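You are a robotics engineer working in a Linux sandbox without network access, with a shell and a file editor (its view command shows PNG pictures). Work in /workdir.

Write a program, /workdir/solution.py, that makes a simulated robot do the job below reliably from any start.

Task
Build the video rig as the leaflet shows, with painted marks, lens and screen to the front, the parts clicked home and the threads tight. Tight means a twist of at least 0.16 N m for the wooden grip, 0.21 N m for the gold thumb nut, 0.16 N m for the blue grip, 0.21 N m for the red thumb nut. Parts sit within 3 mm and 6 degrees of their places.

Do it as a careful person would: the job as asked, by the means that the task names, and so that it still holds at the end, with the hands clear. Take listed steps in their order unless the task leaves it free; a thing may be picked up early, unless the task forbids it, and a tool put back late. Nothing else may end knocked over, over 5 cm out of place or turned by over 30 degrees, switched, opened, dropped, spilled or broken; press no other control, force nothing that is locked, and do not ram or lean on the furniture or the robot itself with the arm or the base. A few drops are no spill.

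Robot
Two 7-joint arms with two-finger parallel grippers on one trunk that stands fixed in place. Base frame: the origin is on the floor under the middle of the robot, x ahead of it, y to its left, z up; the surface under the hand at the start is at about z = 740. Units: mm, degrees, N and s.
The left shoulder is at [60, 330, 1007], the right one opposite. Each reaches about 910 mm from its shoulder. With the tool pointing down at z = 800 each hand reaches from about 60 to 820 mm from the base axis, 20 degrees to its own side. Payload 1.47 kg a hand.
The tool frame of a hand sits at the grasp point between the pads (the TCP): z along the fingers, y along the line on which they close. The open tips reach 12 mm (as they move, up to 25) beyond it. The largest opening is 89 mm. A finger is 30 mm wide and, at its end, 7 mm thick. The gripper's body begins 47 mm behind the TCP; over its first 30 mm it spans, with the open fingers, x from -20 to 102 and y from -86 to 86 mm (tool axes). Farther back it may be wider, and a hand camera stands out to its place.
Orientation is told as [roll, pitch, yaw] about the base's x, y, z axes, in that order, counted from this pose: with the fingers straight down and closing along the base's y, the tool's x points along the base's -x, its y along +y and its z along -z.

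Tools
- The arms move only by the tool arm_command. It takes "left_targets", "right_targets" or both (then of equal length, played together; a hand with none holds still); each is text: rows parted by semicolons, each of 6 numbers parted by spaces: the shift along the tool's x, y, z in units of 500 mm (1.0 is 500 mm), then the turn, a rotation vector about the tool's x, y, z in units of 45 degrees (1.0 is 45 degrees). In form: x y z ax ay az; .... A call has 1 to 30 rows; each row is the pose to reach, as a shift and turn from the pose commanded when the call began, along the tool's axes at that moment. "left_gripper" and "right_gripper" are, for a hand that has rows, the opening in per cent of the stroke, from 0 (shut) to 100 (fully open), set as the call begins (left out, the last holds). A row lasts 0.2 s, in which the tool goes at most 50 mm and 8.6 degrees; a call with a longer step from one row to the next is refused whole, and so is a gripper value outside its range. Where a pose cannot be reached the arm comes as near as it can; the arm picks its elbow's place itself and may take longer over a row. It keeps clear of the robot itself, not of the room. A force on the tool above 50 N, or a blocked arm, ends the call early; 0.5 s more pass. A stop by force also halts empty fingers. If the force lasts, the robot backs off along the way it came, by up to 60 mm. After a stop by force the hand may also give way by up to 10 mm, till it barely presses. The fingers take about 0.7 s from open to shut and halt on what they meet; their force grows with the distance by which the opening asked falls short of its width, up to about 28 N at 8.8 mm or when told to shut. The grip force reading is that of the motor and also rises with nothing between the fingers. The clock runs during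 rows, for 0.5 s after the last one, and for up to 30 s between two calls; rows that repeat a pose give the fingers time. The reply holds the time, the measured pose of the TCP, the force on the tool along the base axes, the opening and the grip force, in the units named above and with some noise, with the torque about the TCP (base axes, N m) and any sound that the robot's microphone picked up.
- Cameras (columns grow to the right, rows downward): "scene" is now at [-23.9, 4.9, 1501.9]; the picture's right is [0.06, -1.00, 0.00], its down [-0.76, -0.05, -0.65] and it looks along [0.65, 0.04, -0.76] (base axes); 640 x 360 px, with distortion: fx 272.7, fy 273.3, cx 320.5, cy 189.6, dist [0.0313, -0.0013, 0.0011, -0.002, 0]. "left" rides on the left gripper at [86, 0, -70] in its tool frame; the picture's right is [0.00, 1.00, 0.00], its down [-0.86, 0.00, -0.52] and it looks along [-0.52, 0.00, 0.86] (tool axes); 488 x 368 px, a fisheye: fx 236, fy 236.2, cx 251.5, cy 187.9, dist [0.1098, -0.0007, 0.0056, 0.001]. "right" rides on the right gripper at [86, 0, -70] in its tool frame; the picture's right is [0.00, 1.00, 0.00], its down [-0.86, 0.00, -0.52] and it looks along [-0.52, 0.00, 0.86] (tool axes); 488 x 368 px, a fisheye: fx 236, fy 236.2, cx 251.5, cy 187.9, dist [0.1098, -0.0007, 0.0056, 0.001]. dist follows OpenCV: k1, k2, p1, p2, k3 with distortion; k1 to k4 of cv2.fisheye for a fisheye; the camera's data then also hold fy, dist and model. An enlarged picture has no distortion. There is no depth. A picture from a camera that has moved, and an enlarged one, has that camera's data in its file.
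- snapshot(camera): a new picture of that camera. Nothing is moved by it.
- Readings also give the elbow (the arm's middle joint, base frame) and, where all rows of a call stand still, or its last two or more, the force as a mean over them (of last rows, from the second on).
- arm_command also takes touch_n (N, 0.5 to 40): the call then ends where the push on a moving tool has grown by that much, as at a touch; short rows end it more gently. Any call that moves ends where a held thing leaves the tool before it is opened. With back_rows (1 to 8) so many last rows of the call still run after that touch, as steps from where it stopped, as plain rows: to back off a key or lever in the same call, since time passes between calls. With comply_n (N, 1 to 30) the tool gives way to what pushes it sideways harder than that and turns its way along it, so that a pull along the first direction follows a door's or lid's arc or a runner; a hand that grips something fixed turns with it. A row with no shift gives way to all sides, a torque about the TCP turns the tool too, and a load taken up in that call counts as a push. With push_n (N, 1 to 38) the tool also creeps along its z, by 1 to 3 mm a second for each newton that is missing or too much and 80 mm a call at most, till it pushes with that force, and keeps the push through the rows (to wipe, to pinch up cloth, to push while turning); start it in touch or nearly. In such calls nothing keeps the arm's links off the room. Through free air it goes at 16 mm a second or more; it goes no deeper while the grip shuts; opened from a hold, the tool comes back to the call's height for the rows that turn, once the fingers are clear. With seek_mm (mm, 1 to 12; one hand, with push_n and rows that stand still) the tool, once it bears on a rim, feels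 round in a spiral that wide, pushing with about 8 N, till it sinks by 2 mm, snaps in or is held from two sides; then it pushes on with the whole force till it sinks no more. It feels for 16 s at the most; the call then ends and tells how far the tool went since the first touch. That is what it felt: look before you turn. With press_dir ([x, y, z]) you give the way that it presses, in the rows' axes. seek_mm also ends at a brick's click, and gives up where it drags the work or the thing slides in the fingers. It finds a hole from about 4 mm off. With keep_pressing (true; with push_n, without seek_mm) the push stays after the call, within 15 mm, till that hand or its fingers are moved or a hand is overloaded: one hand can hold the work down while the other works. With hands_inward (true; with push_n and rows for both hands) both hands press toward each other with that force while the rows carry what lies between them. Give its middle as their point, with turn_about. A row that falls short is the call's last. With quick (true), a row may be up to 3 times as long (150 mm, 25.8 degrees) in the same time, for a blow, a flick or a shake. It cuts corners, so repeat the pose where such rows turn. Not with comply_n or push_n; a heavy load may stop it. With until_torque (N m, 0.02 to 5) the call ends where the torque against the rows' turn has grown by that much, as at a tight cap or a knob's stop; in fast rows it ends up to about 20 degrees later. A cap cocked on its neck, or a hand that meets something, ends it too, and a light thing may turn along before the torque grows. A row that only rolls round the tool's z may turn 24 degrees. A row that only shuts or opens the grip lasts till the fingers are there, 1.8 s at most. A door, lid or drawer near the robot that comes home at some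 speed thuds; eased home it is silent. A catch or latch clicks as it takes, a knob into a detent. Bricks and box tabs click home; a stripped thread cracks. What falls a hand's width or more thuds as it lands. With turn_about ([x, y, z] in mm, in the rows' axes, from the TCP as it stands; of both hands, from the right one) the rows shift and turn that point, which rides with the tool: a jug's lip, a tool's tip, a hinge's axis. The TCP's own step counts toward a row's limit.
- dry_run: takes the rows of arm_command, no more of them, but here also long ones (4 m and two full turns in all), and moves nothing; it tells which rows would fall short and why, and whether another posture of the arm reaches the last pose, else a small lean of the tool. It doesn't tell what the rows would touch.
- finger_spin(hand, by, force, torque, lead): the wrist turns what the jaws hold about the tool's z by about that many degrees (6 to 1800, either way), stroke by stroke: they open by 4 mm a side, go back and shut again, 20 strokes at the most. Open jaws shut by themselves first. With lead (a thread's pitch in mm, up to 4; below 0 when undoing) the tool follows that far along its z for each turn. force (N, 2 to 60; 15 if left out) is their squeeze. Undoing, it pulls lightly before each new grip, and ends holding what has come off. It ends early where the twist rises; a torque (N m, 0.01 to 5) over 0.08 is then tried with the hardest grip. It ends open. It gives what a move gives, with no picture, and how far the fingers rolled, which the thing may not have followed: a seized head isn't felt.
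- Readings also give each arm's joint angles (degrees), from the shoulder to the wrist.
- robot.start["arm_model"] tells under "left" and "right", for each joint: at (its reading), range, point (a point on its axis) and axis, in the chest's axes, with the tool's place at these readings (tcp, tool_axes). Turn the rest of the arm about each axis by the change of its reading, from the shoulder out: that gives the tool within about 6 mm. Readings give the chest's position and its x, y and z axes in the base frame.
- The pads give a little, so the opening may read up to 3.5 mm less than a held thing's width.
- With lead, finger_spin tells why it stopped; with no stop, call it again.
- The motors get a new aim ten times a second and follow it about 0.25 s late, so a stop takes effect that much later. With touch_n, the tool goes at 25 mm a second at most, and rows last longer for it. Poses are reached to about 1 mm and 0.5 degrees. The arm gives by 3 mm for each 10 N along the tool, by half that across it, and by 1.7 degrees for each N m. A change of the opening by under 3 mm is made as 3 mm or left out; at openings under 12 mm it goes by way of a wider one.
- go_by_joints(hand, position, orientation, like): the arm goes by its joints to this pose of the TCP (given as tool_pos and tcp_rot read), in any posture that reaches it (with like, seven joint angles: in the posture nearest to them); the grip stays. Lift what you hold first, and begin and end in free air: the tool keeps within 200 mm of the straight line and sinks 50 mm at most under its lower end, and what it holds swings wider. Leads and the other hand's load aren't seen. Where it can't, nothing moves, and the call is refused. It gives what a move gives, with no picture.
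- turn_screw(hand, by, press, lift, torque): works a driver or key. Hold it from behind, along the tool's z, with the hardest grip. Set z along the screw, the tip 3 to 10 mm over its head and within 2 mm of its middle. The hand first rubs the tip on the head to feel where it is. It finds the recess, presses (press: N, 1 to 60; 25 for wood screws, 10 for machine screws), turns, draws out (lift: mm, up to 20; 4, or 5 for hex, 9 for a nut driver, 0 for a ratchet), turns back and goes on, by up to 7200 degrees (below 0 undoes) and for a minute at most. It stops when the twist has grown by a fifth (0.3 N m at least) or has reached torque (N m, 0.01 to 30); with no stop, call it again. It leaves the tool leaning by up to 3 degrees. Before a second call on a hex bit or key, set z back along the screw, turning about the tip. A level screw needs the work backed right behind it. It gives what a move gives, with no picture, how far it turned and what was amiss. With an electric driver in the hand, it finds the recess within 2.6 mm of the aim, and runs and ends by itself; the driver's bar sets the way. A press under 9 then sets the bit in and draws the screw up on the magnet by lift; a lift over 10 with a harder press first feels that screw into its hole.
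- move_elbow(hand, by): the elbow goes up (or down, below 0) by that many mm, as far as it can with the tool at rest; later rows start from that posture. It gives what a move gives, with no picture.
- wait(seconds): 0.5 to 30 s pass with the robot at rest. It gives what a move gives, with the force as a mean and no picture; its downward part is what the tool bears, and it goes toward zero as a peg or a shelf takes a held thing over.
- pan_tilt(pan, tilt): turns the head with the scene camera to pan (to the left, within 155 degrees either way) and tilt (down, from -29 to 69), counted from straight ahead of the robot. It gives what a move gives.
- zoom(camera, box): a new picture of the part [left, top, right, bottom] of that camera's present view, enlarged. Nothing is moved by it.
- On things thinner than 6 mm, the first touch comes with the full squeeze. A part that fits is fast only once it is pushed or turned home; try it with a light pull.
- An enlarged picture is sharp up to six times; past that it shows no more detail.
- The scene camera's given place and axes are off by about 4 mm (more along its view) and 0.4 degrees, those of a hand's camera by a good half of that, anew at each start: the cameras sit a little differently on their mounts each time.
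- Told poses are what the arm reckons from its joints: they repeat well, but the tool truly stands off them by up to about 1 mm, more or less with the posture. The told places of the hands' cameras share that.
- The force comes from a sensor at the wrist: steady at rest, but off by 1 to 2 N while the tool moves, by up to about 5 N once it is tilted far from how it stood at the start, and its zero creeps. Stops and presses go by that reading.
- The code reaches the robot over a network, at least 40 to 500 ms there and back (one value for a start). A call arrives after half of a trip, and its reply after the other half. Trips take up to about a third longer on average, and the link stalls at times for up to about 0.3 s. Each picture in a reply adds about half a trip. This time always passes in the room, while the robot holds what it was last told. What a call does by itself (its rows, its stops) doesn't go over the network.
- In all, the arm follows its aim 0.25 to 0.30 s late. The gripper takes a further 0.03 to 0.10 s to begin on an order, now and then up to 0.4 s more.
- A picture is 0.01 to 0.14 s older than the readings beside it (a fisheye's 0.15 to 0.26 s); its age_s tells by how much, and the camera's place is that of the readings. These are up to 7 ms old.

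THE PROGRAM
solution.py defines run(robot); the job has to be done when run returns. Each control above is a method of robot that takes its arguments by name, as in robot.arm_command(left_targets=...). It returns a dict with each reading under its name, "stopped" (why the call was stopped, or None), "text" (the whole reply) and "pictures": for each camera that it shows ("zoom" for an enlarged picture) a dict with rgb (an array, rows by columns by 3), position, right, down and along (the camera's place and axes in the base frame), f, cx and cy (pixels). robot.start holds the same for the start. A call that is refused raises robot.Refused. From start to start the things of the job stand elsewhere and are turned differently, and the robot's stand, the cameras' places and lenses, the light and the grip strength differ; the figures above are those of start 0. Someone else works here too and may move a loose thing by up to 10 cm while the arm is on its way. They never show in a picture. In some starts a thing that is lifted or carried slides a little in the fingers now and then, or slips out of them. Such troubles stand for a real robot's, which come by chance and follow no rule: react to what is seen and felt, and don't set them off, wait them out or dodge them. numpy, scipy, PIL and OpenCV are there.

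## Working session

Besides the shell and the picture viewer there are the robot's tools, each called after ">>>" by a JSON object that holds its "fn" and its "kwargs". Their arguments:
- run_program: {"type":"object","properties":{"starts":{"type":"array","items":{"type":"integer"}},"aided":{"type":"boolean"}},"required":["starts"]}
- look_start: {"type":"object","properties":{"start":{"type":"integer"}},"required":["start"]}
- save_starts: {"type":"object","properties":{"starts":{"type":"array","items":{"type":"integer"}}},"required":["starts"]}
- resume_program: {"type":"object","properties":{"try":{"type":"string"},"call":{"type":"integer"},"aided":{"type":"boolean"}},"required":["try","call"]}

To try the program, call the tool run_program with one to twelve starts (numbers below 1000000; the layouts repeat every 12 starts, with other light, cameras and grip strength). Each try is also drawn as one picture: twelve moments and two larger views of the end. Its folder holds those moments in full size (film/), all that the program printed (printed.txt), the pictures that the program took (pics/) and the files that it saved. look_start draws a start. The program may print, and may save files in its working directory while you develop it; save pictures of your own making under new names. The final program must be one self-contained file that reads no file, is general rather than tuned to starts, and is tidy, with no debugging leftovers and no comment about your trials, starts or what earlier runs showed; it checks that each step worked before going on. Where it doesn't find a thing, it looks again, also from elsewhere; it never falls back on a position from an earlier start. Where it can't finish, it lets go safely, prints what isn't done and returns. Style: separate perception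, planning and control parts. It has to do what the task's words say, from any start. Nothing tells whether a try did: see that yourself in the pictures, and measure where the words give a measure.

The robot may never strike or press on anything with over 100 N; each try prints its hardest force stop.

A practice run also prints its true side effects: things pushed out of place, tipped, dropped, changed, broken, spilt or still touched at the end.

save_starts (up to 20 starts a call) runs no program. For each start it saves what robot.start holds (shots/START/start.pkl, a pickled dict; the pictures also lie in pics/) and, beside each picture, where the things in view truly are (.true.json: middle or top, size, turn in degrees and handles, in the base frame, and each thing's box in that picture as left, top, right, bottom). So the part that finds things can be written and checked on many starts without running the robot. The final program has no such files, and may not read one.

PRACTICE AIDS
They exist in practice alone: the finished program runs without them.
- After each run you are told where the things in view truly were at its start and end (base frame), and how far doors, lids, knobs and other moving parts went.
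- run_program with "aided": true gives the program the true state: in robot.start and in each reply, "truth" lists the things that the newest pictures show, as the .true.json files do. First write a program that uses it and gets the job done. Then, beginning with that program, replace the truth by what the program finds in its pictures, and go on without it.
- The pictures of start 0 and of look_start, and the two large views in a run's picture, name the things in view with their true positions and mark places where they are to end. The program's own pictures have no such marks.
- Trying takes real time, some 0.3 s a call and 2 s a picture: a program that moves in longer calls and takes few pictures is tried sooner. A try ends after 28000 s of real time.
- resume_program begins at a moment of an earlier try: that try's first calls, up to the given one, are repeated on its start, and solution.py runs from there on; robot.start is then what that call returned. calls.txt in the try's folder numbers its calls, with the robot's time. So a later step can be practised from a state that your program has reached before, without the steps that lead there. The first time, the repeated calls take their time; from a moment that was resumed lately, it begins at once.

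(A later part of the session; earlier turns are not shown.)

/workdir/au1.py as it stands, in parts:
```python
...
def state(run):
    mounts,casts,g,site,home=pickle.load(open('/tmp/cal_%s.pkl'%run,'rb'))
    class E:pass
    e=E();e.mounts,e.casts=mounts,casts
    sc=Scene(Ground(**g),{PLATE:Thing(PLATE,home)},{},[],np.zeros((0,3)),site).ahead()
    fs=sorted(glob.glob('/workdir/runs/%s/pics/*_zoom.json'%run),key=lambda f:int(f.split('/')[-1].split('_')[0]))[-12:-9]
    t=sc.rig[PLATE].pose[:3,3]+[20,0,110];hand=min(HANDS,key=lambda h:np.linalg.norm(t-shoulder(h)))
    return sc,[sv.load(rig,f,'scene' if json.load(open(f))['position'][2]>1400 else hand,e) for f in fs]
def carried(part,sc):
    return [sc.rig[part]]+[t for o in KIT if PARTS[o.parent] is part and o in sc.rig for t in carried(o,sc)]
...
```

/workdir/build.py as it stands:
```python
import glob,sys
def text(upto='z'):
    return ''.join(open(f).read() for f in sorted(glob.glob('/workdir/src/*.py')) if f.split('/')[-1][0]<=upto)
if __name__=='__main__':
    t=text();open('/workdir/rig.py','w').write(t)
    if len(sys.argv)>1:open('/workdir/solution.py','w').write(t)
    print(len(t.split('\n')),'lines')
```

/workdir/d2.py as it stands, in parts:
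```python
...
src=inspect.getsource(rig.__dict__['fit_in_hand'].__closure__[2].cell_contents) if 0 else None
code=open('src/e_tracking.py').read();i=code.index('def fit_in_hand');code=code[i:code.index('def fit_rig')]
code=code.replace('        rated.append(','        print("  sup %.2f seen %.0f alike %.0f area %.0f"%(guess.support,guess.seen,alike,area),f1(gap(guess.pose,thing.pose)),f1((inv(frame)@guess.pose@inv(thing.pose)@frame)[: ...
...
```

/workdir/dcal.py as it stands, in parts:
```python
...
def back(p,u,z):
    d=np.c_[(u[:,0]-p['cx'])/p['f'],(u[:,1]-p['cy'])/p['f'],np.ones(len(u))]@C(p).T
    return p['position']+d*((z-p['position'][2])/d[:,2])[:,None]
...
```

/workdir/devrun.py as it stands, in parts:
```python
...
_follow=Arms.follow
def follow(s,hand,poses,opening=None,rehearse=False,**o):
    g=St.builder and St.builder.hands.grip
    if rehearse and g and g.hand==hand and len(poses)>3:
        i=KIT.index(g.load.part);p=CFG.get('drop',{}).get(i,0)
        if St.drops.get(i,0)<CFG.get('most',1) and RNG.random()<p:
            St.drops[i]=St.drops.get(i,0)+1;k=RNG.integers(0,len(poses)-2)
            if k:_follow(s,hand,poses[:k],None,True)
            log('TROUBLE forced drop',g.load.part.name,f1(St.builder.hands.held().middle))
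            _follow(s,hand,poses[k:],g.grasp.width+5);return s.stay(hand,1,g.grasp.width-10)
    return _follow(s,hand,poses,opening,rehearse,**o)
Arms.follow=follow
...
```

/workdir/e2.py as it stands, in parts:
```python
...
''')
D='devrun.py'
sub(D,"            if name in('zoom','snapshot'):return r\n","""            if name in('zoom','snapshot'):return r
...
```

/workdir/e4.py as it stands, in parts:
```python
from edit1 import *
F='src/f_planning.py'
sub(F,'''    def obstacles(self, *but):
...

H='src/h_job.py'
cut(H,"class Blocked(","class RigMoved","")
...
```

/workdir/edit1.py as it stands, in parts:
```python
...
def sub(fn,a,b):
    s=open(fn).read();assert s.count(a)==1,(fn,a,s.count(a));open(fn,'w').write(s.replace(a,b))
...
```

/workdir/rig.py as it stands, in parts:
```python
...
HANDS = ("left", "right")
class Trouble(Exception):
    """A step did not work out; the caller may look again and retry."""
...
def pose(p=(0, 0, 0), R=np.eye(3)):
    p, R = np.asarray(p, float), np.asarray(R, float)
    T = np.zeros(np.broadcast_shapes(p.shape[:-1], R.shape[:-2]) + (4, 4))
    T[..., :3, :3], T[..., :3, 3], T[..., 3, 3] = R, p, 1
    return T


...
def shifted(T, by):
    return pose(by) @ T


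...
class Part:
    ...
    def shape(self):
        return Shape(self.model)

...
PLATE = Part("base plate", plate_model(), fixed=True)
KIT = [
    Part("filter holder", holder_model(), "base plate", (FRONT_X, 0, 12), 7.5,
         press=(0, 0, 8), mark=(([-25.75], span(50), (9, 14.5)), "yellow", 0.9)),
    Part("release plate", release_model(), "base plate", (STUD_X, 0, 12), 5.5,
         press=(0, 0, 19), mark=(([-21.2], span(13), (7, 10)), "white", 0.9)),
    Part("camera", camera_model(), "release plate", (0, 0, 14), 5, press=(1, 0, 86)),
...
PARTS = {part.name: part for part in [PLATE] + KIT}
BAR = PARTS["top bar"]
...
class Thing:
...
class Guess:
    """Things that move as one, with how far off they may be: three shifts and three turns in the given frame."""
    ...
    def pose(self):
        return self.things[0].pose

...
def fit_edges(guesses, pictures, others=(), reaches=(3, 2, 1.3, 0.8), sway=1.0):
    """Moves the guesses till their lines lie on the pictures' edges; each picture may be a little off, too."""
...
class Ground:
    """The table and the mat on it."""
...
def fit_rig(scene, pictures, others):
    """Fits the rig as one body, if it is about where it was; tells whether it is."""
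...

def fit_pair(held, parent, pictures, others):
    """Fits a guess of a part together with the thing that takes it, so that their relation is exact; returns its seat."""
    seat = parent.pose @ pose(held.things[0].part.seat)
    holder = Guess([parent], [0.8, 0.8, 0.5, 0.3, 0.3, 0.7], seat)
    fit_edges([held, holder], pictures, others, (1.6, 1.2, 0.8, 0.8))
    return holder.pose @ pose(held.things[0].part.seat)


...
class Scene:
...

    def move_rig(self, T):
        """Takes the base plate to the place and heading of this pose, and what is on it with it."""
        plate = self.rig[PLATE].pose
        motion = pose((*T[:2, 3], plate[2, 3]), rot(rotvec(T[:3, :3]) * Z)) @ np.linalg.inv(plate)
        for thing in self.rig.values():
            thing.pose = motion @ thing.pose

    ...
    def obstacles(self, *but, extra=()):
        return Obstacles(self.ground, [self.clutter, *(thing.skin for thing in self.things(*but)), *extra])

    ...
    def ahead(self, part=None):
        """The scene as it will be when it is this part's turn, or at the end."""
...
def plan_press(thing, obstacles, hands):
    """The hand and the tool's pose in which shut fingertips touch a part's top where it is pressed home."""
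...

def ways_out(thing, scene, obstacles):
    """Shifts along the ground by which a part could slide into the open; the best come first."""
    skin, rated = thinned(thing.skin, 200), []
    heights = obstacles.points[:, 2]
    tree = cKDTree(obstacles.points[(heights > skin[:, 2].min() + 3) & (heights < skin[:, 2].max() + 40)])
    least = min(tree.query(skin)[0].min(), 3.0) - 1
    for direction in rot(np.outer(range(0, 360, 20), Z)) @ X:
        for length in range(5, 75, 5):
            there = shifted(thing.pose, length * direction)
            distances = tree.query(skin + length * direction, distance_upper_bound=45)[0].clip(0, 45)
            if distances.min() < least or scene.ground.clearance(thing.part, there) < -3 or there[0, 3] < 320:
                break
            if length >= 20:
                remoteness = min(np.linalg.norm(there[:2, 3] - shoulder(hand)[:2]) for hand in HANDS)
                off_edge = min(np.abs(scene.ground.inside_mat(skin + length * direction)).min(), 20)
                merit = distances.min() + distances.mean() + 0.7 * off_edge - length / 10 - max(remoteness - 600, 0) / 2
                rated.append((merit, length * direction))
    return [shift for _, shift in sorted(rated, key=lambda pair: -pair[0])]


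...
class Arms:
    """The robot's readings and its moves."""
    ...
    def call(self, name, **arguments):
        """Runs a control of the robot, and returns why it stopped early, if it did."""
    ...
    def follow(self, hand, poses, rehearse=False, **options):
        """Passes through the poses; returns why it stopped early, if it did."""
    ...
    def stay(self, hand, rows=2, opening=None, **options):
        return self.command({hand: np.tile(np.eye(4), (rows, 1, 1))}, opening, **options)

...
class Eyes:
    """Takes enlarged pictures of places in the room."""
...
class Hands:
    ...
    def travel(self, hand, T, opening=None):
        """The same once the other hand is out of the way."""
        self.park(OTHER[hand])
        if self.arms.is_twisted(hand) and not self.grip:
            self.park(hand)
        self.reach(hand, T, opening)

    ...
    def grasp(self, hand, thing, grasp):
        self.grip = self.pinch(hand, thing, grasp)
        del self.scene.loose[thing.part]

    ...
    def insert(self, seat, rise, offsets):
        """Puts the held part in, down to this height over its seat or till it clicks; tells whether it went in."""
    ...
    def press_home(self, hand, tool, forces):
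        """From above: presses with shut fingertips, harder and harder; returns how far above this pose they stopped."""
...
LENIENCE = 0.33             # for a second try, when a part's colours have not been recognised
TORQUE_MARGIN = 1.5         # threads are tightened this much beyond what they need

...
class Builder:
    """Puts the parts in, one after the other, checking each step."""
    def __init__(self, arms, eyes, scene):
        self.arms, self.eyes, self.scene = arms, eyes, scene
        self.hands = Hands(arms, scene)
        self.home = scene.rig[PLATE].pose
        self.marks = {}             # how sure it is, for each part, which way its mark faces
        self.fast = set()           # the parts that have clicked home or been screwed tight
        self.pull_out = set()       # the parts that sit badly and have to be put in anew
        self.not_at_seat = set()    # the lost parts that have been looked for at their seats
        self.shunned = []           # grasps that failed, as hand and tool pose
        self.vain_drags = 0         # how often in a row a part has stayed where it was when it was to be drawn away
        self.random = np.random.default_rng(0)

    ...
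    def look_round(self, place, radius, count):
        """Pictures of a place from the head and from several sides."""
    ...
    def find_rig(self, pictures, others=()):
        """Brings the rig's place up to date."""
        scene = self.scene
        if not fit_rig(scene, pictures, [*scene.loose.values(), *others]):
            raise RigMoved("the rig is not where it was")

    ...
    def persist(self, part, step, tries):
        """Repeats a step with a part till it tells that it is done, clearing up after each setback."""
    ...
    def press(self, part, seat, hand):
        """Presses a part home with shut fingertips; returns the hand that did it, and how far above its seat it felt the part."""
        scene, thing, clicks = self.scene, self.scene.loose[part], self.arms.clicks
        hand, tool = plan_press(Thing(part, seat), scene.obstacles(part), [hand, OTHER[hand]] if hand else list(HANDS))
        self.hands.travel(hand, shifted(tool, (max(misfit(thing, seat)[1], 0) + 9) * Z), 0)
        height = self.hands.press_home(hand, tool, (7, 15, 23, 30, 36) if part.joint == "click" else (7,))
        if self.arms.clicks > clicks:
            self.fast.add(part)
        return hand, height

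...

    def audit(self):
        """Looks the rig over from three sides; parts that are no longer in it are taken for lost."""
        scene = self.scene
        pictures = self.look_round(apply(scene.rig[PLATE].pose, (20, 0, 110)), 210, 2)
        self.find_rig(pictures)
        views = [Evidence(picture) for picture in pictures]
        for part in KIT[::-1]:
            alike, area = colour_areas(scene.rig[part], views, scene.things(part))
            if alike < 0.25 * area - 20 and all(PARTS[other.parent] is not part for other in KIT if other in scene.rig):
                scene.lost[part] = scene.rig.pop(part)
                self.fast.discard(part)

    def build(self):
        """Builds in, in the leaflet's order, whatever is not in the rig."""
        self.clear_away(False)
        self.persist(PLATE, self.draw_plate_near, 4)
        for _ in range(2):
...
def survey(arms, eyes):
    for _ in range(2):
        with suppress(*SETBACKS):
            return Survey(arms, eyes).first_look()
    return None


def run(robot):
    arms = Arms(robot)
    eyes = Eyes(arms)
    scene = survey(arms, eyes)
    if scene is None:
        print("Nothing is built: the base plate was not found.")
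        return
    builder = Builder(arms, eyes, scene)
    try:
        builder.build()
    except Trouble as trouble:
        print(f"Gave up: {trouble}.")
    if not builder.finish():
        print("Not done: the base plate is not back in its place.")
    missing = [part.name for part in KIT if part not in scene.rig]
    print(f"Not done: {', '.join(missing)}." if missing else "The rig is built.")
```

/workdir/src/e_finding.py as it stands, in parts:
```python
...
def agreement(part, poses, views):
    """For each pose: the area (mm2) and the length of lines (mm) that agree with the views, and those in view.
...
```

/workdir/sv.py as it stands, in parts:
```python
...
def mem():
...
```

```bash
cd /workdir && cat > e9.py <<'EOF'
from edit1 import *
sub('src/f_planning.py','''    def move_rig(self, T):
''','''    def carried(self, part):
        """A built-in part and all that sits on it."""
        on_it = [other for other in KIT if other in self.rig and PARTS[other.parent] is part]
        return [self.rig[part]] + [thing for other in on_it for thing in self.carried(other)]

    def move_rig(self, T):
''')
sub('src/e_tracking.py','''def fit_pair(held, parent, pictures, others):
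''','''def is_askew(scene, part, pictures):
    """Whether the pictures bear out a built-in part, with what it carries, much worse than the rest of the rig."""
    group = scene.carried(part)
    own, rest = (Guess(things, [0.5] * 3 + [0.7] * 3) for things in (group, [t for t in scene.rig.values() if t not in group]))
    fit_edges([own, rest], pictures, scene.loose.values(), (2, 1.3, 0.8))
    return own.seen > 150 and own.support < 0.7 * rest.support


def fit_pair(held, parent, pictures, others):
''')
sub('src/f_planning.py','''def ways_out(thing, scene, obstacles):
''','''def plan_press_through(scene, part):
    """The same for a built-in part, by way of the most central of the things on it that can be reached."""
    centre = scene.rig[part].pose[:2, 3]
    for thing in sorted(scene.carried(part)[1:], key=lambda t: np.linalg.norm(t.pose[:2, 3] - centre)):
        with suppress(Trouble):
            return plan_press(thing, scene.obstacles(thing.part), list(HANDS))
    raise Trouble("there is no room to press it home")


def ways_out(thing, scene, obstacles):
''')
sub('src/h_job.py','''        self.pull_out = set()       # the parts that sit badly and have to be put in anew
''','''        self.pull_out = set()       # the parts that sit badly and have to be put in anew
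        self.askew = set()          # the built-in parts that have come loose under what they carry
''')
sub('src/h_job.py','''    def audit(self):
        """Looks the rig over from three sides; parts that are no longer in it are taken for lost."""
''','''    def press_back(self, part):
        """Takes a closer look at a built-in part that seems to have come loose, and presses it home; tells whether it sits well."""
        scene, clicks = self.scene, self.arms.clicks
        pictures = self.look_round(scene.rig[part].middle, part.shape.radius + 60, 2)
        self.find_rig(pictures)
        if not is_askew(scene, part, pictures):
            return True
        hand, tool = plan_press_through(scene, part)
        self.hands.travel(hand, shifted(tool, (part.entry + 9) * Z), 0)
        self.hands.press_home(hand, tool, PRESS_FORCES)
        return self.arms.clicks > clicks

    def audit(self):
        """Looks the rig over from three sides; parts that are no longer in it are taken for lost, loose ones are pressed back."""
''')
sub('src/h_job.py','''                scene.lost[part] = scene.rig.pop(part)
                self.fast.discard(part)
''','''                scene.lost[part] = scene.rig.pop(part)
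                self.fast.discard(part)
        self.askew = {part for part in self.fast if len(scene.carried(part)) > 1 and is_askew(scene, part, pictures)}
        for part in filter(self.askew.__contains__, KIT):
            self.persist(part, partial(self.press_back, part), 3)
            self.askew.remove(part)
''')
sub('src/h_job.py','''(7, 15, 23, 30, 36) if part.joint''','''PRESS_FORCES if part.joint''')
sub('src/h_job.py','''TORQUE_MARGIN = 1.5 ''','''PRESS_FORCES = 7, 15, 23, 30, 36
TORQUE_MARGIN = 1.5 ''')
sub('src/h_job.py','''if part not in scene.rig]
    print''','''if part not in scene.rig or part in builder.askew]
    print''')
sub('src/h_job.py','''        self.askew = {part for part in self.fast if len(scene.carried(part)) > 1 and is_askew(scene, part, pictures)}
        for part in filter(self.askew.__contains__, KIT):
''','''        carriers = [part for part in KIT if part in self.fast and len(scene.carried(part)) > 1]
        self.askew = [part for part in carriers if is_askew(scene, part, pictures)]
        for part in list(self.askew):
''')
sub('src/h_job.py','''self.askew = set()          #''','''self.askew = []             #''')
sub('devrun.py','def follow(s,hand,poses,opening=None,rehearse=False,**o):','def follow(s,hand,poses,rehearse=False,**o):')
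sub('devrun.py','_follow(s,hand,poses[:k],None,True)','_follow(s,hand,poses[:k],True)')
sub('devrun.py','_follow(s,hand,poses[k:],g.grasp.width+5);','s.stay(hand,1,g.grasp.width+5);')
sub('devrun.py','return _follow(s,hand,poses,opening,rehearse,**o)','return _follow(s,hand,poses,rehearse,**o)')
EOF
python3 e9.py && python3 build.py && cp /tmp/cal_038_start5068.pkl /tmp/sv_rig_038_start5068.pkl . && cat stub.py
cat > au2.py <<'EOF'
from au1 import *
f=rig.fit_edges
def fe(g,*a,**k):f(g,*a,**k);fe.g=g
rig.fit_edges=fe
for run in sys.argv[1:]:
    sc,pics=state(run);fit_rig(sc,pics,[]);out=[];t0=time.time()
    for p in KIT:
        if p.joint=='click' and len(sc.carried(p))>1:
            r=is_askew(sc,p,pics);out.append('%s %s %.2f (%.0f)'%(p.name.split()[-1][:4],'ASKEW'*int(r),fe.g[0].support/fe.g[1].support,fe.g[0].seen))
    print(run[4:],'%.0fs'%(time.time()-t0),' | '.join(out),flush=True)
EOF
cat > hw.py <<'EOF'
import sv,rig,sys
last=[0]
def wrap(o,n):
    f=getattr(o,n)
    def g(*a,**k):
        r=f(*a,**k);h=int(sv.mem().split()[-1])
        if h>last[0]+4:last[0]=h;print(n,sv.mem(),[getattr(x,'name',None) or getattr(x,'shape',None) for x in a][:3],flush=True)
        return r
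    setattr(o,n,g)
for n in 'find_ground calibrate find_clutter find_upright plate_in looks agreement merits grid_poses likely_places fit_edges polished distinct'.split():wrap(rig,n)
for o,n in ((rig.Evidence,'__init__'),(rig.Evidence,'from_above'),(rig.Shape,'surface'),(rig.Shape,'visible_edges'),(rig.Shape,'distance'),(rig.Ground,'clearance')):wrap(o,n)
sv.survey(rig,'038_start5068')
EOF
(python3 au2.py 038_start5068 038_start3066 038_start4067 038_start6069 038_start7070 038_start9072 038_start12075 037_start5{6,7,8,9} 037_start6{0,1,3} > /tmp/a1 2>&1; python3 hw.py > /tmp/a2 2>&1) &
cat > solution.py <<'EOF'
import sys
sys.path.insert(0,'/workdir')
def run(robot):
    import t5068
    t5068.go(robot)
EOF
cat > t5068.py <<'EOF'
import pickle,json,numpy as np,cv2
import rig
from rig import *
def go(robot):
    mounts,casts,g,site,home=pickle.load(open('/workdir/cal_038_start5068.pkl','rb'))
    poses,_,_,_,clutter=pickle.load(open('/workdir/sv_rig_038_start5068.pkl','rb'))
    sc=Scene(Ground(**g),{PLATE:Thing(PLATE,home)},{p:Thing(p,poses[p.name]) for p in KIT[9:] if p is not BAR},[],clutter,site).ahead(KIT[9])
    arms=Arms(robot);eyes=Eyes.__new__(Eyes);eyes.arms,eyes.mounts,eyes.casts=arms,mounts,casts
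    eyes.lenses={c:robot.snapshot(camera=c)['pictures'][c] for c in ('scene','left','right')}
    b=Builder(arms,eyes,sc);b.fast={p for p in KIT[:9] if p.joint=='click'}
    f=rig.fit_edges
    def fe(g,*a,**k):f(g,*a,**k);fe.g=g
    rig.fit_edges=fe;ia=rig.is_askew
    def is_askew(sc,p,pics):
        r=ia(sc,p,pics);print('askew',p.name,r,'%.2f/%.2f'%(fe.g[0].support,fe.g[1].support));return r
    rig.is_askew=is_askew;call=arms.call
    def c(name,**k):
        r=call(name,**k)
        if 'push_n' in k or 'touch_n' in k or r:print(name,k.get('push_n'),r,[np.round(arms.readings[h+'_tool_pos'],1).tolist() for h in HANDS],re.findall('heard:.*',arms.readings['text']))
        return r
    arms.call=c
    rig.KIT[:]=KIT[:9]
    try:b.audit()
    except Trouble as t:print('TROUBLE',t)
    print('left askew',[p.name for p in b.askew],len(sc.rig))
    b.audit()
EOF
python3 -c "import t5068"
```

```text
3521 lines
import sys; sys.path.insert(0,'/workdir')
from devrun import run
```

>>> {"fn": "resume_program", "kwargs": {"try": "038_start5068", "call": 490, "aided": true}}

```text
start 5068: the program ran to its end; ended at 1343 s after 84 calls; force stops 0; side effects: none; picture: runs/039_start5068/film.png
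truly, at the start (base frame, mm): rig base plate middle [695.0, -20.0, 760.0], turned -90.0 degrees; yellow filter middle [780.0, 330.0, 794.0], turned -90.0 degrees; purple filter middle [780.0, 220.0, 794.0], turned -90.0 degrees; lens hood middle [353.0, 284.0, 760.0], turned -28.0 degrees; top bar middle [525.0, -20.0, 759.0], turned -90.0 degrees; white diffuser middle [780.0, -395.0, 779.0], turned -90.0 degrees; release plate middle [600.0, 150.0, 758.0], turned -90.0 degrees; white camera middle [670.0, 205.0, 791.0], turned -90.0 degrees; orange battery middle [390.0, 215.0, 747.0], turned -133.0 degrees; memory card middle [540.0, 230.0, 764.0], turned -90.0 degrees; bubble level middle [626.0, 333.0, 759.0], turned 46.0 degrees; filter holder middle [719.0, 319.0, 774.0], turned -112.0 degrees; wooden grip middle [692.0, -233.0, 763.0], turned -160.0 degrees; gold thumb nut middle [629.0, -447.0, 752.0], turned -39.0 degrees; blue grip middle [764.0, -206.0, 763.0], turned 75.0 degrees; red thumb nut middle [502.0, -266.0, 755.0], turned -112.0 degrees
truly, at the end (base frame, mm): rig base plate middle [593.0, -19.0, 760.0], turned -90.0 degrees; yellow filter middle [543.0, -19.0, 815.0], turned -90.0 degrees; purple filter middle [561.0, -19.0, 815.0], turned -90.0 degrees; lens hood middle [507.0, -20.0, 812.0], turned -90.0 degrees; top bar middle [425.0, -15.0, 751.0], turned -90.0 degrees; white diffuser middle [780.0, -395.0, 779.0], turned -90.0 degrees; release plate middle [638.0, -19.0, 771.0], turned -90.0 degrees; white camera middle [618.0, -19.0, 818.0], turned -90.0 degrees; orange battery middle [642.0, 18.0, 834.0], turned -90.0 degrees; memory card middle [642.0, -57.0, 837.0], turned -91.0 degrees; bubble level middle [638.0, -19.0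, 867.0], turned 90.0 degrees; filter holder middle [544.0, -19.0, 800.0], turned -90.0 degrees; wooden grip middle [689.0, -234.0, 763.0], turned -156.0 degrees; gold thumb nut middle [629.0, -448.0, 751.0], turned -39.0 degrees; blue grip middle [765.0, -204.0, 763.0], turned 65.0 degrees; red thumb nut middle [502.0, -266.0, 755.0], turned -112.0 degrees
askew filter holder True 0.36/0.72
askew release plate False 0.65/0.62
askew camera False 0.66/0.62
askew filter holder True 0.32/0.80
arm_command None stopped in row 9 (left hand): the force on the tool changed by as much as was asked; the commanded pose now lies on the row's line, as far along as the tool got [[539.0, -18.8, 890.9], [300.1, -619.5, 1060.2]] []
arm_command 7 None [[539.0, -19.0, 890.8], [299.9, -619.5, 1060.3]] []
arm_command 15 None [[538.5, -19.1, 890.4], [299.8, -619.4, 1060.3]] []
arm_command 23 None [[538.0, -19.3, 889.9], [299.6, -619.4, 1060.3]] []
arm_command 30 None [[536.9, -19.3, 889.3], [299.5, -619.5, 1060.4]] []
arm_command 36 None [[535.8, -20.2, 888.6], [299.2, -619.4, 1060.4]] []
arm_command 15.12 None [[532.1, -19.1, 888.7], [299.7, -619.5, 1060.1]] []
arm_command 6.3504 None [[530.9, -17.7, 888.7], [299.9, -619.6, 1060.2]] []
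arm_command 2.6671679999999998 None [[530.2, -17.1, 888.9], [300.0, -619.6, 1060.2]] []
arm_command 1 None [[529.8, -15.9, 888.7], [300.0, -619.6, 1060.2]] []
askew filter holder True 0.32/0.77
arm_command None stopped in row 10 (left hand): the force on the tool changed by as much as was asked; the commanded pose now lies on the row's line, as far along as the tool got [[539.8, -16.7, 890.2], [300.0, -619.6, 1060.2]] []
arm_command 7 None [[540.6, -17.9, 889.5], [299.9, -619.6, 1060.2]] []
arm_command 15 None [[541.5, -18.2, 889.2], [299.8, -619.6, 1060.3]] []
arm_command 23 None [[540.8, -17.0, 888.5], [299.6, -619.5, 1060.4]] []
arm_command 30 None [[538.3, -8.7, 884.5], [299.6, -619.5, 1060.4]] ['heard: snap']
arm_command 12.6 None [[537.8, -8.5, 884.8], [299.9, -619.6, 1060.3]] []
arm_command 5.292 None [[537.7, -8.4, 884.9], [300.0, -619.6, 1060.2]] []
arm_command 2.2226399999999997 None [[537.2, -8.2, 885.0], [300.1, -619.6, 1060.2]] []
arm_command 1 None [[537.0, -8.1, 885.6], [300.1, -619.6, 1060.2]] []
left askew [] 10
askew filter holder False 0.65/0.76
askew release plate False 0.68/0.80
askew camera False 0.68/0.80
```

```bash
cd /workdir; cat /tmp/a1 | tail -40; echo ------; cat /tmp/a2 | tail -40; ps aux | grep python | head; free -m
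```

```text
start5068 4s hold ASKEW 0.54 (4215) | plat  1.03 (3535) | came  1.05 (3520) | moun  1.04 (1897) | ligh  1.18 (2817)
start3066 4s hold  0.89 (4635) | plat  0.89 (2426) | came  0.94 (2434) | moun  0.99 (2087) | ligh  1.12 (2877)
start4067 4s hold  0.93 (4222) | plat  0.83 (2622) | came  0.82 (2593) | moun  0.92 (1947) | ligh  1.05 (2654)
start6069 4s hold  1.00 (4337) | plat  0.90 (3258) | came  0.90 (3240) | moun  1.10 (1944) | ligh  1.06 (2823)
start7070 4s hold  0.95 (4328) | plat  0.86 (2556) | came  0.91 (2552) | moun  1.03 (2053) | ligh  1.05 (2531)
start9072 4s hold  0.98 (4077) | plat  0.86 (3474) | came  0.86 (3443) | moun  0.99 (1901) | ligh  0.96 (2897)
start12075 4s hold  0.97 (4482) | plat  0.85 (3197) | came  0.88 (3198) | moun  1.06 (1935) | ligh  1.05 (2817)
start56 4s hold  0.97 (4058) | plat  0.93 (2845) | came  0.95 (2800) | moun  0.86 (1903) | ligh  0.96 (2602)
start57 4s hold  0.94 (4349) | plat  0.77 (3096) | came  0.82 (3161) | moun  1.06 (1926) | ligh  1.00 (2816)
start58 4s hold  0.91 (4336) | plat  0.82 (3151) | came  0.84 (3003) | moun  1.01 (1952) | ligh  1.02 (2592)
start59 4s hold  1.06 (4045) | plat  0.85 (2936) | came  0.85 (2923) | moun  0.99 (1833) | ligh  1.07 (2585)
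start60 4s hold  0.87 (4183) | plat  0.85 (2618) | came  0.86 (2624) | moun  0.94 (1894) | ligh  1.06 (2698)
start61 4s hold  0.92 (4129) | plat  0.81 (3776) | came  0.82 (3739) | moun  1.00 (1803) | ligh  0.99 (2802)
start63 4s hold  0.98 (4420) | plat  0.81 (3305) | came  0.81 (3296) | moun  1.02 (1845) | ligh  1.09 (2802)
------
__init__ rss 114 hwm 117 [None, None]
__init__ rss 122 hwm 124 [None, None]
__init__ rss 128 hwm 129 [None, None]
__init__ rss 134 hwm 136 [None, None]
__init__ rss 140 hwm 141 [None, None]
__init__ rss 145 hwm 147 [None, None]
__init__ rss 151 hwm 153 [None, None]
from_above rss 164 hwm 178 [None, (358, 640), (400,)]
from_above rss 158 hwm 185 [None, (358, 640), (400,)]
clearance rss 174 hwm 190 [None, 'base plate', (7826, 4, 4)]
agreement rss 247 hwm 247 ['base plate', (1000, 4, 4), None]
agreement rss 256 hwm 256 ['base plate', (1000, 4, 4), None]
__init__ rss 262 hwm 262 [None, None]
__init__ rss 267 hwm 267 [None, None]
__init__ rss 272 hwm 272 [None, None]
from_above rss 270 hwm 301 [None, (358, 640), (400,)]
agreement rss 283 hwm 319 ['top bar', (1056, 4, 4), None]
agreement rss 284 hwm 373 ['top bar', (2520, 4, 4), None]
agent    22057  0.0  0.0   4320  2600 ?        S    19:47   0:00 grep python
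               total        used        free      shared  buff/cache   available
Mem:            3984         399        3484          13         355        3584
Swap:              0           0           0
```

```bash
cd /workdir; grep -n "def agreement" -A48 src/*.py | cut -d- -f3- | head -90
```

```text
src/e_finding.py:215:def agreement(part, poses, views):
    """For each pose: the area (mm2) and the length of lines (mm) that agree with the views, and those in view.
    Steep faces of steel mirror the ground, so they do not count."""
    points, names, colours, normals, along, areas, lengths = looks(part)
    count, sums = colours.shape[1], np.zeros((4, len(poses)))
    for view in views:
        picture = view.picture
        pixel, grain = picture.project(apply(poses, part.shape.middle[None])[:, 0])
        near = np.nonzero(picture.inside(pixel, -(part.shape.radius / grain)[:, None]))[0]
        if not len(near):
            continue
        local = (inv(picture.pose) @ poses[near]).astype(np.float32)
        middle = apply(local, part.shape.middle[None])[:, 0]
        k = np.argmin(np.einsum("nij,ni->nj", local[:, :3, :3], middle) @ DIRECTIONS.T, axis=1)
        q = apply(local, points[k])
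        scale = picture.f / np.maximum(q[..., 2], 5)
        u, v = (np.clip(q[..., i] * scale + picture.centre[i] + 0.5, 0, picture.size[i] - 1).astype(int) for i in (0, 1))
        at = v * picture.size[0] + u
        shown = view.open.take(at)
        alike = np.zeros((len(near), count))
        for index, name in enumerate(names):
            own = colours[k] == index
            alike[own] = view.likeness(name).take(at[:, :count][own]) / 100
        flat = local[:, :2, :3] - (middle[:, :2] / middle[:, 2:])[..., None].astype(np.float32) * local[:, 2:3, :3]
        heading = np.ascontiguousarray(along[k] @ flat.swapaxes(1, 2)).view(np.complex64)[..., 0] + np.float32(1e-6)
        lined = (view.edges.take(at[:, count:]) * heading.conj() / heading).real
        faces = shown[:, :count] * areas[k, None] * np.not_equal(names, None)[colours[k]]
        if "steel" in names:
            faces *= (colours[k] != names.index("steel")) | (np.abs(np.einsum("nij,nj->ni", normals[k], poses[near, 2, :3])) > 0.5)
        lines = shown[:, count:] * lengths[k]
        sums[:, near] += [(faces * alike).sum(1), (lines * lined).sum(1), faces.sum(1), lines.sum(1)]
    return sums


def nearest_face(part, poses):
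    """The part's own direction that would point down if it lay as it can, and how far the poses lean from that."""
    downs = np.vstack([part.spins[:, :3, :3] @ down for down, _ in part.faces])
    leans = angle(-poses[..., 2, None, :3], downs)
    return downs[leans.argmin(-1)], leans.min(-1)


def merits(part, poses, views, ground):
    """How well poses explain the views, less a toll for floating, sinking and leaning."""
    area, length, _, lines = agreement(part, poses, views)
    merit = area / (0.2 * part.shape.radius + 2)
    merit += np.abs(merit) * (np.clip(length / (lines + 1), 0, 1) - 0.6) + length - 0.1 * lines
    lift = ground.clearance(part, poses)
    toll = np.minimum(0.02 * np.maximum(lift, -3 * lift - 3), 0.2 + 0.004 * np.abs(lift))
    toll += np.minimum(0.006 * nearest_face(part, poses)[1], 0.15) + 0.05 * (poses[:, 2, 2] < 0.9)
```

```bash
cd /workdir; cat > e9.py <<'EOF'
from edit1 import *
sub("e_finding.py", '''    Steep faces of steel mirror the ground, so they do not count."""
    points, names,''', '''    Steep faces of steel mirror the ground, so they do not count."""
    if len(poses) > batch:
        return np.hstack([agreement(part, poses[i:i + batch], views) for i in range(0, len(poses), batch)])
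    points, names,''')
sub("e_finding.py", "def agreement(part, poses, views):", "def agreement(part, poses, views, batch=300):")
EOF
cat edit1.py; python3 e9.py; python3 build.py s; python3 -c "import solution; print('ok')"; awk 'length>135' solution.py | wc -l; wc -l solution.py; cat sv.py | head -40
```

```text
import re
def sub(fn,a,b):
    s=open(fn).read();assert s.count(a)==1,(fn,a,s.count(a));open(fn,'w').write(s.replace(a,b))
def cut(fn,a,z,b):
    s=open(fn).read();i=s.index(a);j=s.index(z,i) if z else len(s);open(fn,'w').write(s[:i]+b+s[j:])
3521 lines
ok
0
3520 solution.py
"""offline survey from a run's recorded pictures, with memory readings"""
import sys,glob,json,time,importlib,resource
sys.path.insert(0,'/workdir')
def survey(rig,run):
    import numpy as np,cv2
    fs=iter(sorted(glob.glob('/workdir/runs/%s/pics/*_zoom.json'%run),key=lambda f:int(f.split('/')[-1].split('_')[0])))
    class A:
        def __getattr__(s,n):return lambda *a,**k:None
    class E(rig.Eyes):
        def __init__(s):s.mounts={c:np.eye(4) for c in ('scene','left','right')};s.casts=dict.fromkeys(s.mounts)
        def face_table(s):pass
        def close_up(s,c,*a):return s.picture(c)
        def tiles(s,c,r,l,a,b):return [s.picture(c) for _ in range(a*b)]
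        def picture(s,c,*a):return load(rig,next(fs),c,s)
    e=E();return rig.Survey(A(),e).first_look(),e
def load(rig,f,c,e,opening=88.8):
    import numpy as np,cv2
    j=json.load(open(f));j['rgb']=cv2.imread(f[:-4]+'png')[...,::-1].copy();bodies=[]
    if c!='scene':
        tool=rig.pose(j['position'],np.c_[j['right'],j['down'],j['along']])@rig.inv(rig.HAND_CAMERA)
        b=rig.finger_boxes(opening);b[:,0,2]=np.maximum(b[:,0,2],-85);bodies=list(rig.apply(tool,np.vstack([rig.corners(b),rig.corners(b)*[1,-1,1]])))
    return rig.Picture(j,c,e.mounts[c],e.casts[c],bodies)
def mem():
if __name__=='__main__':
    rig=importlib.import_module(sys.argv[1]);print('import',mem());t0=time.time()
    def wrap(n):
        f=getattr(rig,n)
        def g(*a,**k):
            m=mem();r=f(*a,**k);print('%5.1f'%(time.time()-t0),n,m,'->',mem(),flush=True);return r
        setattr(rig,n,g)
    for n in 'find_ground calibrate find_all find_clutter plan_transfer'.split():wrap(n)
    sc,e=survey(rig,sys.argv[2]);print('end',mem())
    import pickle;pickle.dump(({p.name:t.pose for p,t in {**sc.loose,**sc.rig}.items()},e.mounts,e.casts,sc.ground.__dict__,sc.clutter),open('/tmp/sv_%s_%s.pkl'%(sys.argv[1],sys.argv[2]),'wb'))
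    for part in rig.KIT:
        if len(sys.argv)>3:print(part.name,end=' ');rig.plan_transfer(sc.loose[part],sc.ahead(part),[],False)Traceback (most recent call last):
  File "/workdir/e9.py", line 2, in <module>
    sub("e_finding.py", '''    Steep faces of steel mirror the ground, so they do not count."""
    ~~~^^^^^^^^^^^^^^^^^^^^^^^^^^^^^^^^^^^^^^^^^^^^^^^^^^^^^^^^^^^^^^^^^^^^^^^^^^^^^^^^^^^^^^^^
        points, names,''', '''    Steep faces of steel mirror the ground, so they do not count."""
        ^^^^^^^^^^^^^^^^^^^^^^^^^^^^^^^^^^^^^^^^^^^^^^^^^^^^^^^^^^^^^^^^^^^^^^^^^^^^^^^^^^^^^^^^^^
        if len(poses) > batch:
        ^^^^^^^^^^^^^^^^^^^^^^
            return np.hstack([agreement(part, poses[i:i + batch], views) for i in range(0, len(poses), batch)])
            ^^^^^^^^^^^^^^^^^^^^^^^^^^^^^^^^^^^^^^^^^^^^^^^^^^^^^^^^^^^^^^^^^^^^^^^^^^^^^^^^^^^^^^^^^^^^^^^^^^^
        points, names,''')
        ^^^^^^^^^^^^^^^^^^
  File "/workdir/edit1.py", line 3, in sub
    s=open(fn).read();assert s.count(a)==1,(fn,a,s.count(a));open(fn,'w').write(s.replace(a,b))
      ~~~~^^^^
FileNotFoundError: [Errno 2] No such file or directory: 'e_finding.py'
```

```bash
cd /workdir; sed -i 's#"e_finding.py"#"src/e_finding.py"#' e9.py; ls -la /tmp/sv_*; cp /tmp/sv_rig_*.pkl /tmp/old_sv.pkl 2>/dev/null; cp rig.py rig_prev.py; python3 e9.py; python3 build.py s; python3 -c "import solution; print('ok')"; awk 'length>135' solution.py | wc -l; R=$(ls runs | grep 038_start3066); (timeout 200 python3 sv.py rig $R > /tmp/b1 2>&1 &  timeout 200 python3 sv.py rig_prev $R > /tmp/b2 2>&1; wait); cat /tmp/b1 /tmp/b2; python3 - <<'EOF'
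import pickle,numpy as np
a=pickle.load(open('/tmp/sv_rig_038_start3066.pkl','rb'))[0];b=pickle.load(open('/tmp/sv_rig_prev_038_start3066.pkl','rb'))[0]
print(len(a),len(b),max(np.abs(a[k]-b[k]).max() for k in a))
EOF
```

```text
-rw-r--r-- 1 agent agent 641868 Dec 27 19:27 /tmp/sv_cand_036_038_start5068.pkl
-rw-r--r-- 1 agent agent 641868 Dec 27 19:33 /tmp/sv_rig_038_start5068.pkl
3523 lines
ok
0
import rss 91 hwm 91
  1.5 find_ground rss 154 hwm 156 -> rss 159 hwm 185
 11.3 calibrate rss 247 hwm 247 -> rss 248 hwm 248
 12.4 find_ground rss 275 hwm 275 -> rss 274 hwm 302
103.9 find_all rss 286 hwm 302 -> rss 306 hwm 306
107.8 find_clutter rss 306 hwm 306 -> rss 300 hwm 346
end rss 300 hwm 346
import rss 91 hwm 91
  1.6 find_ground rss 154 hwm 156 -> rss 159 hwm 185
 11.6 calibrate rss 258 hwm 258 -> rss 259 hwm 259
 12.8 find_ground rss 275 hwm 275 -> rss 275 hwm 303
108.0 find_all rss 295 hwm 303 -> rss 304 hwm 377
112.0 find_clutter rss 304 hwm 377 -> rss 301 hwm 377
end rss 301 hwm 377
21 21 0.0
```

```bash
cd /workdir; cp solution.py cand_040.py; md5sum solution.py
```

```text
852655f6dd096a5c514d8359b5245d89  solution.py
```

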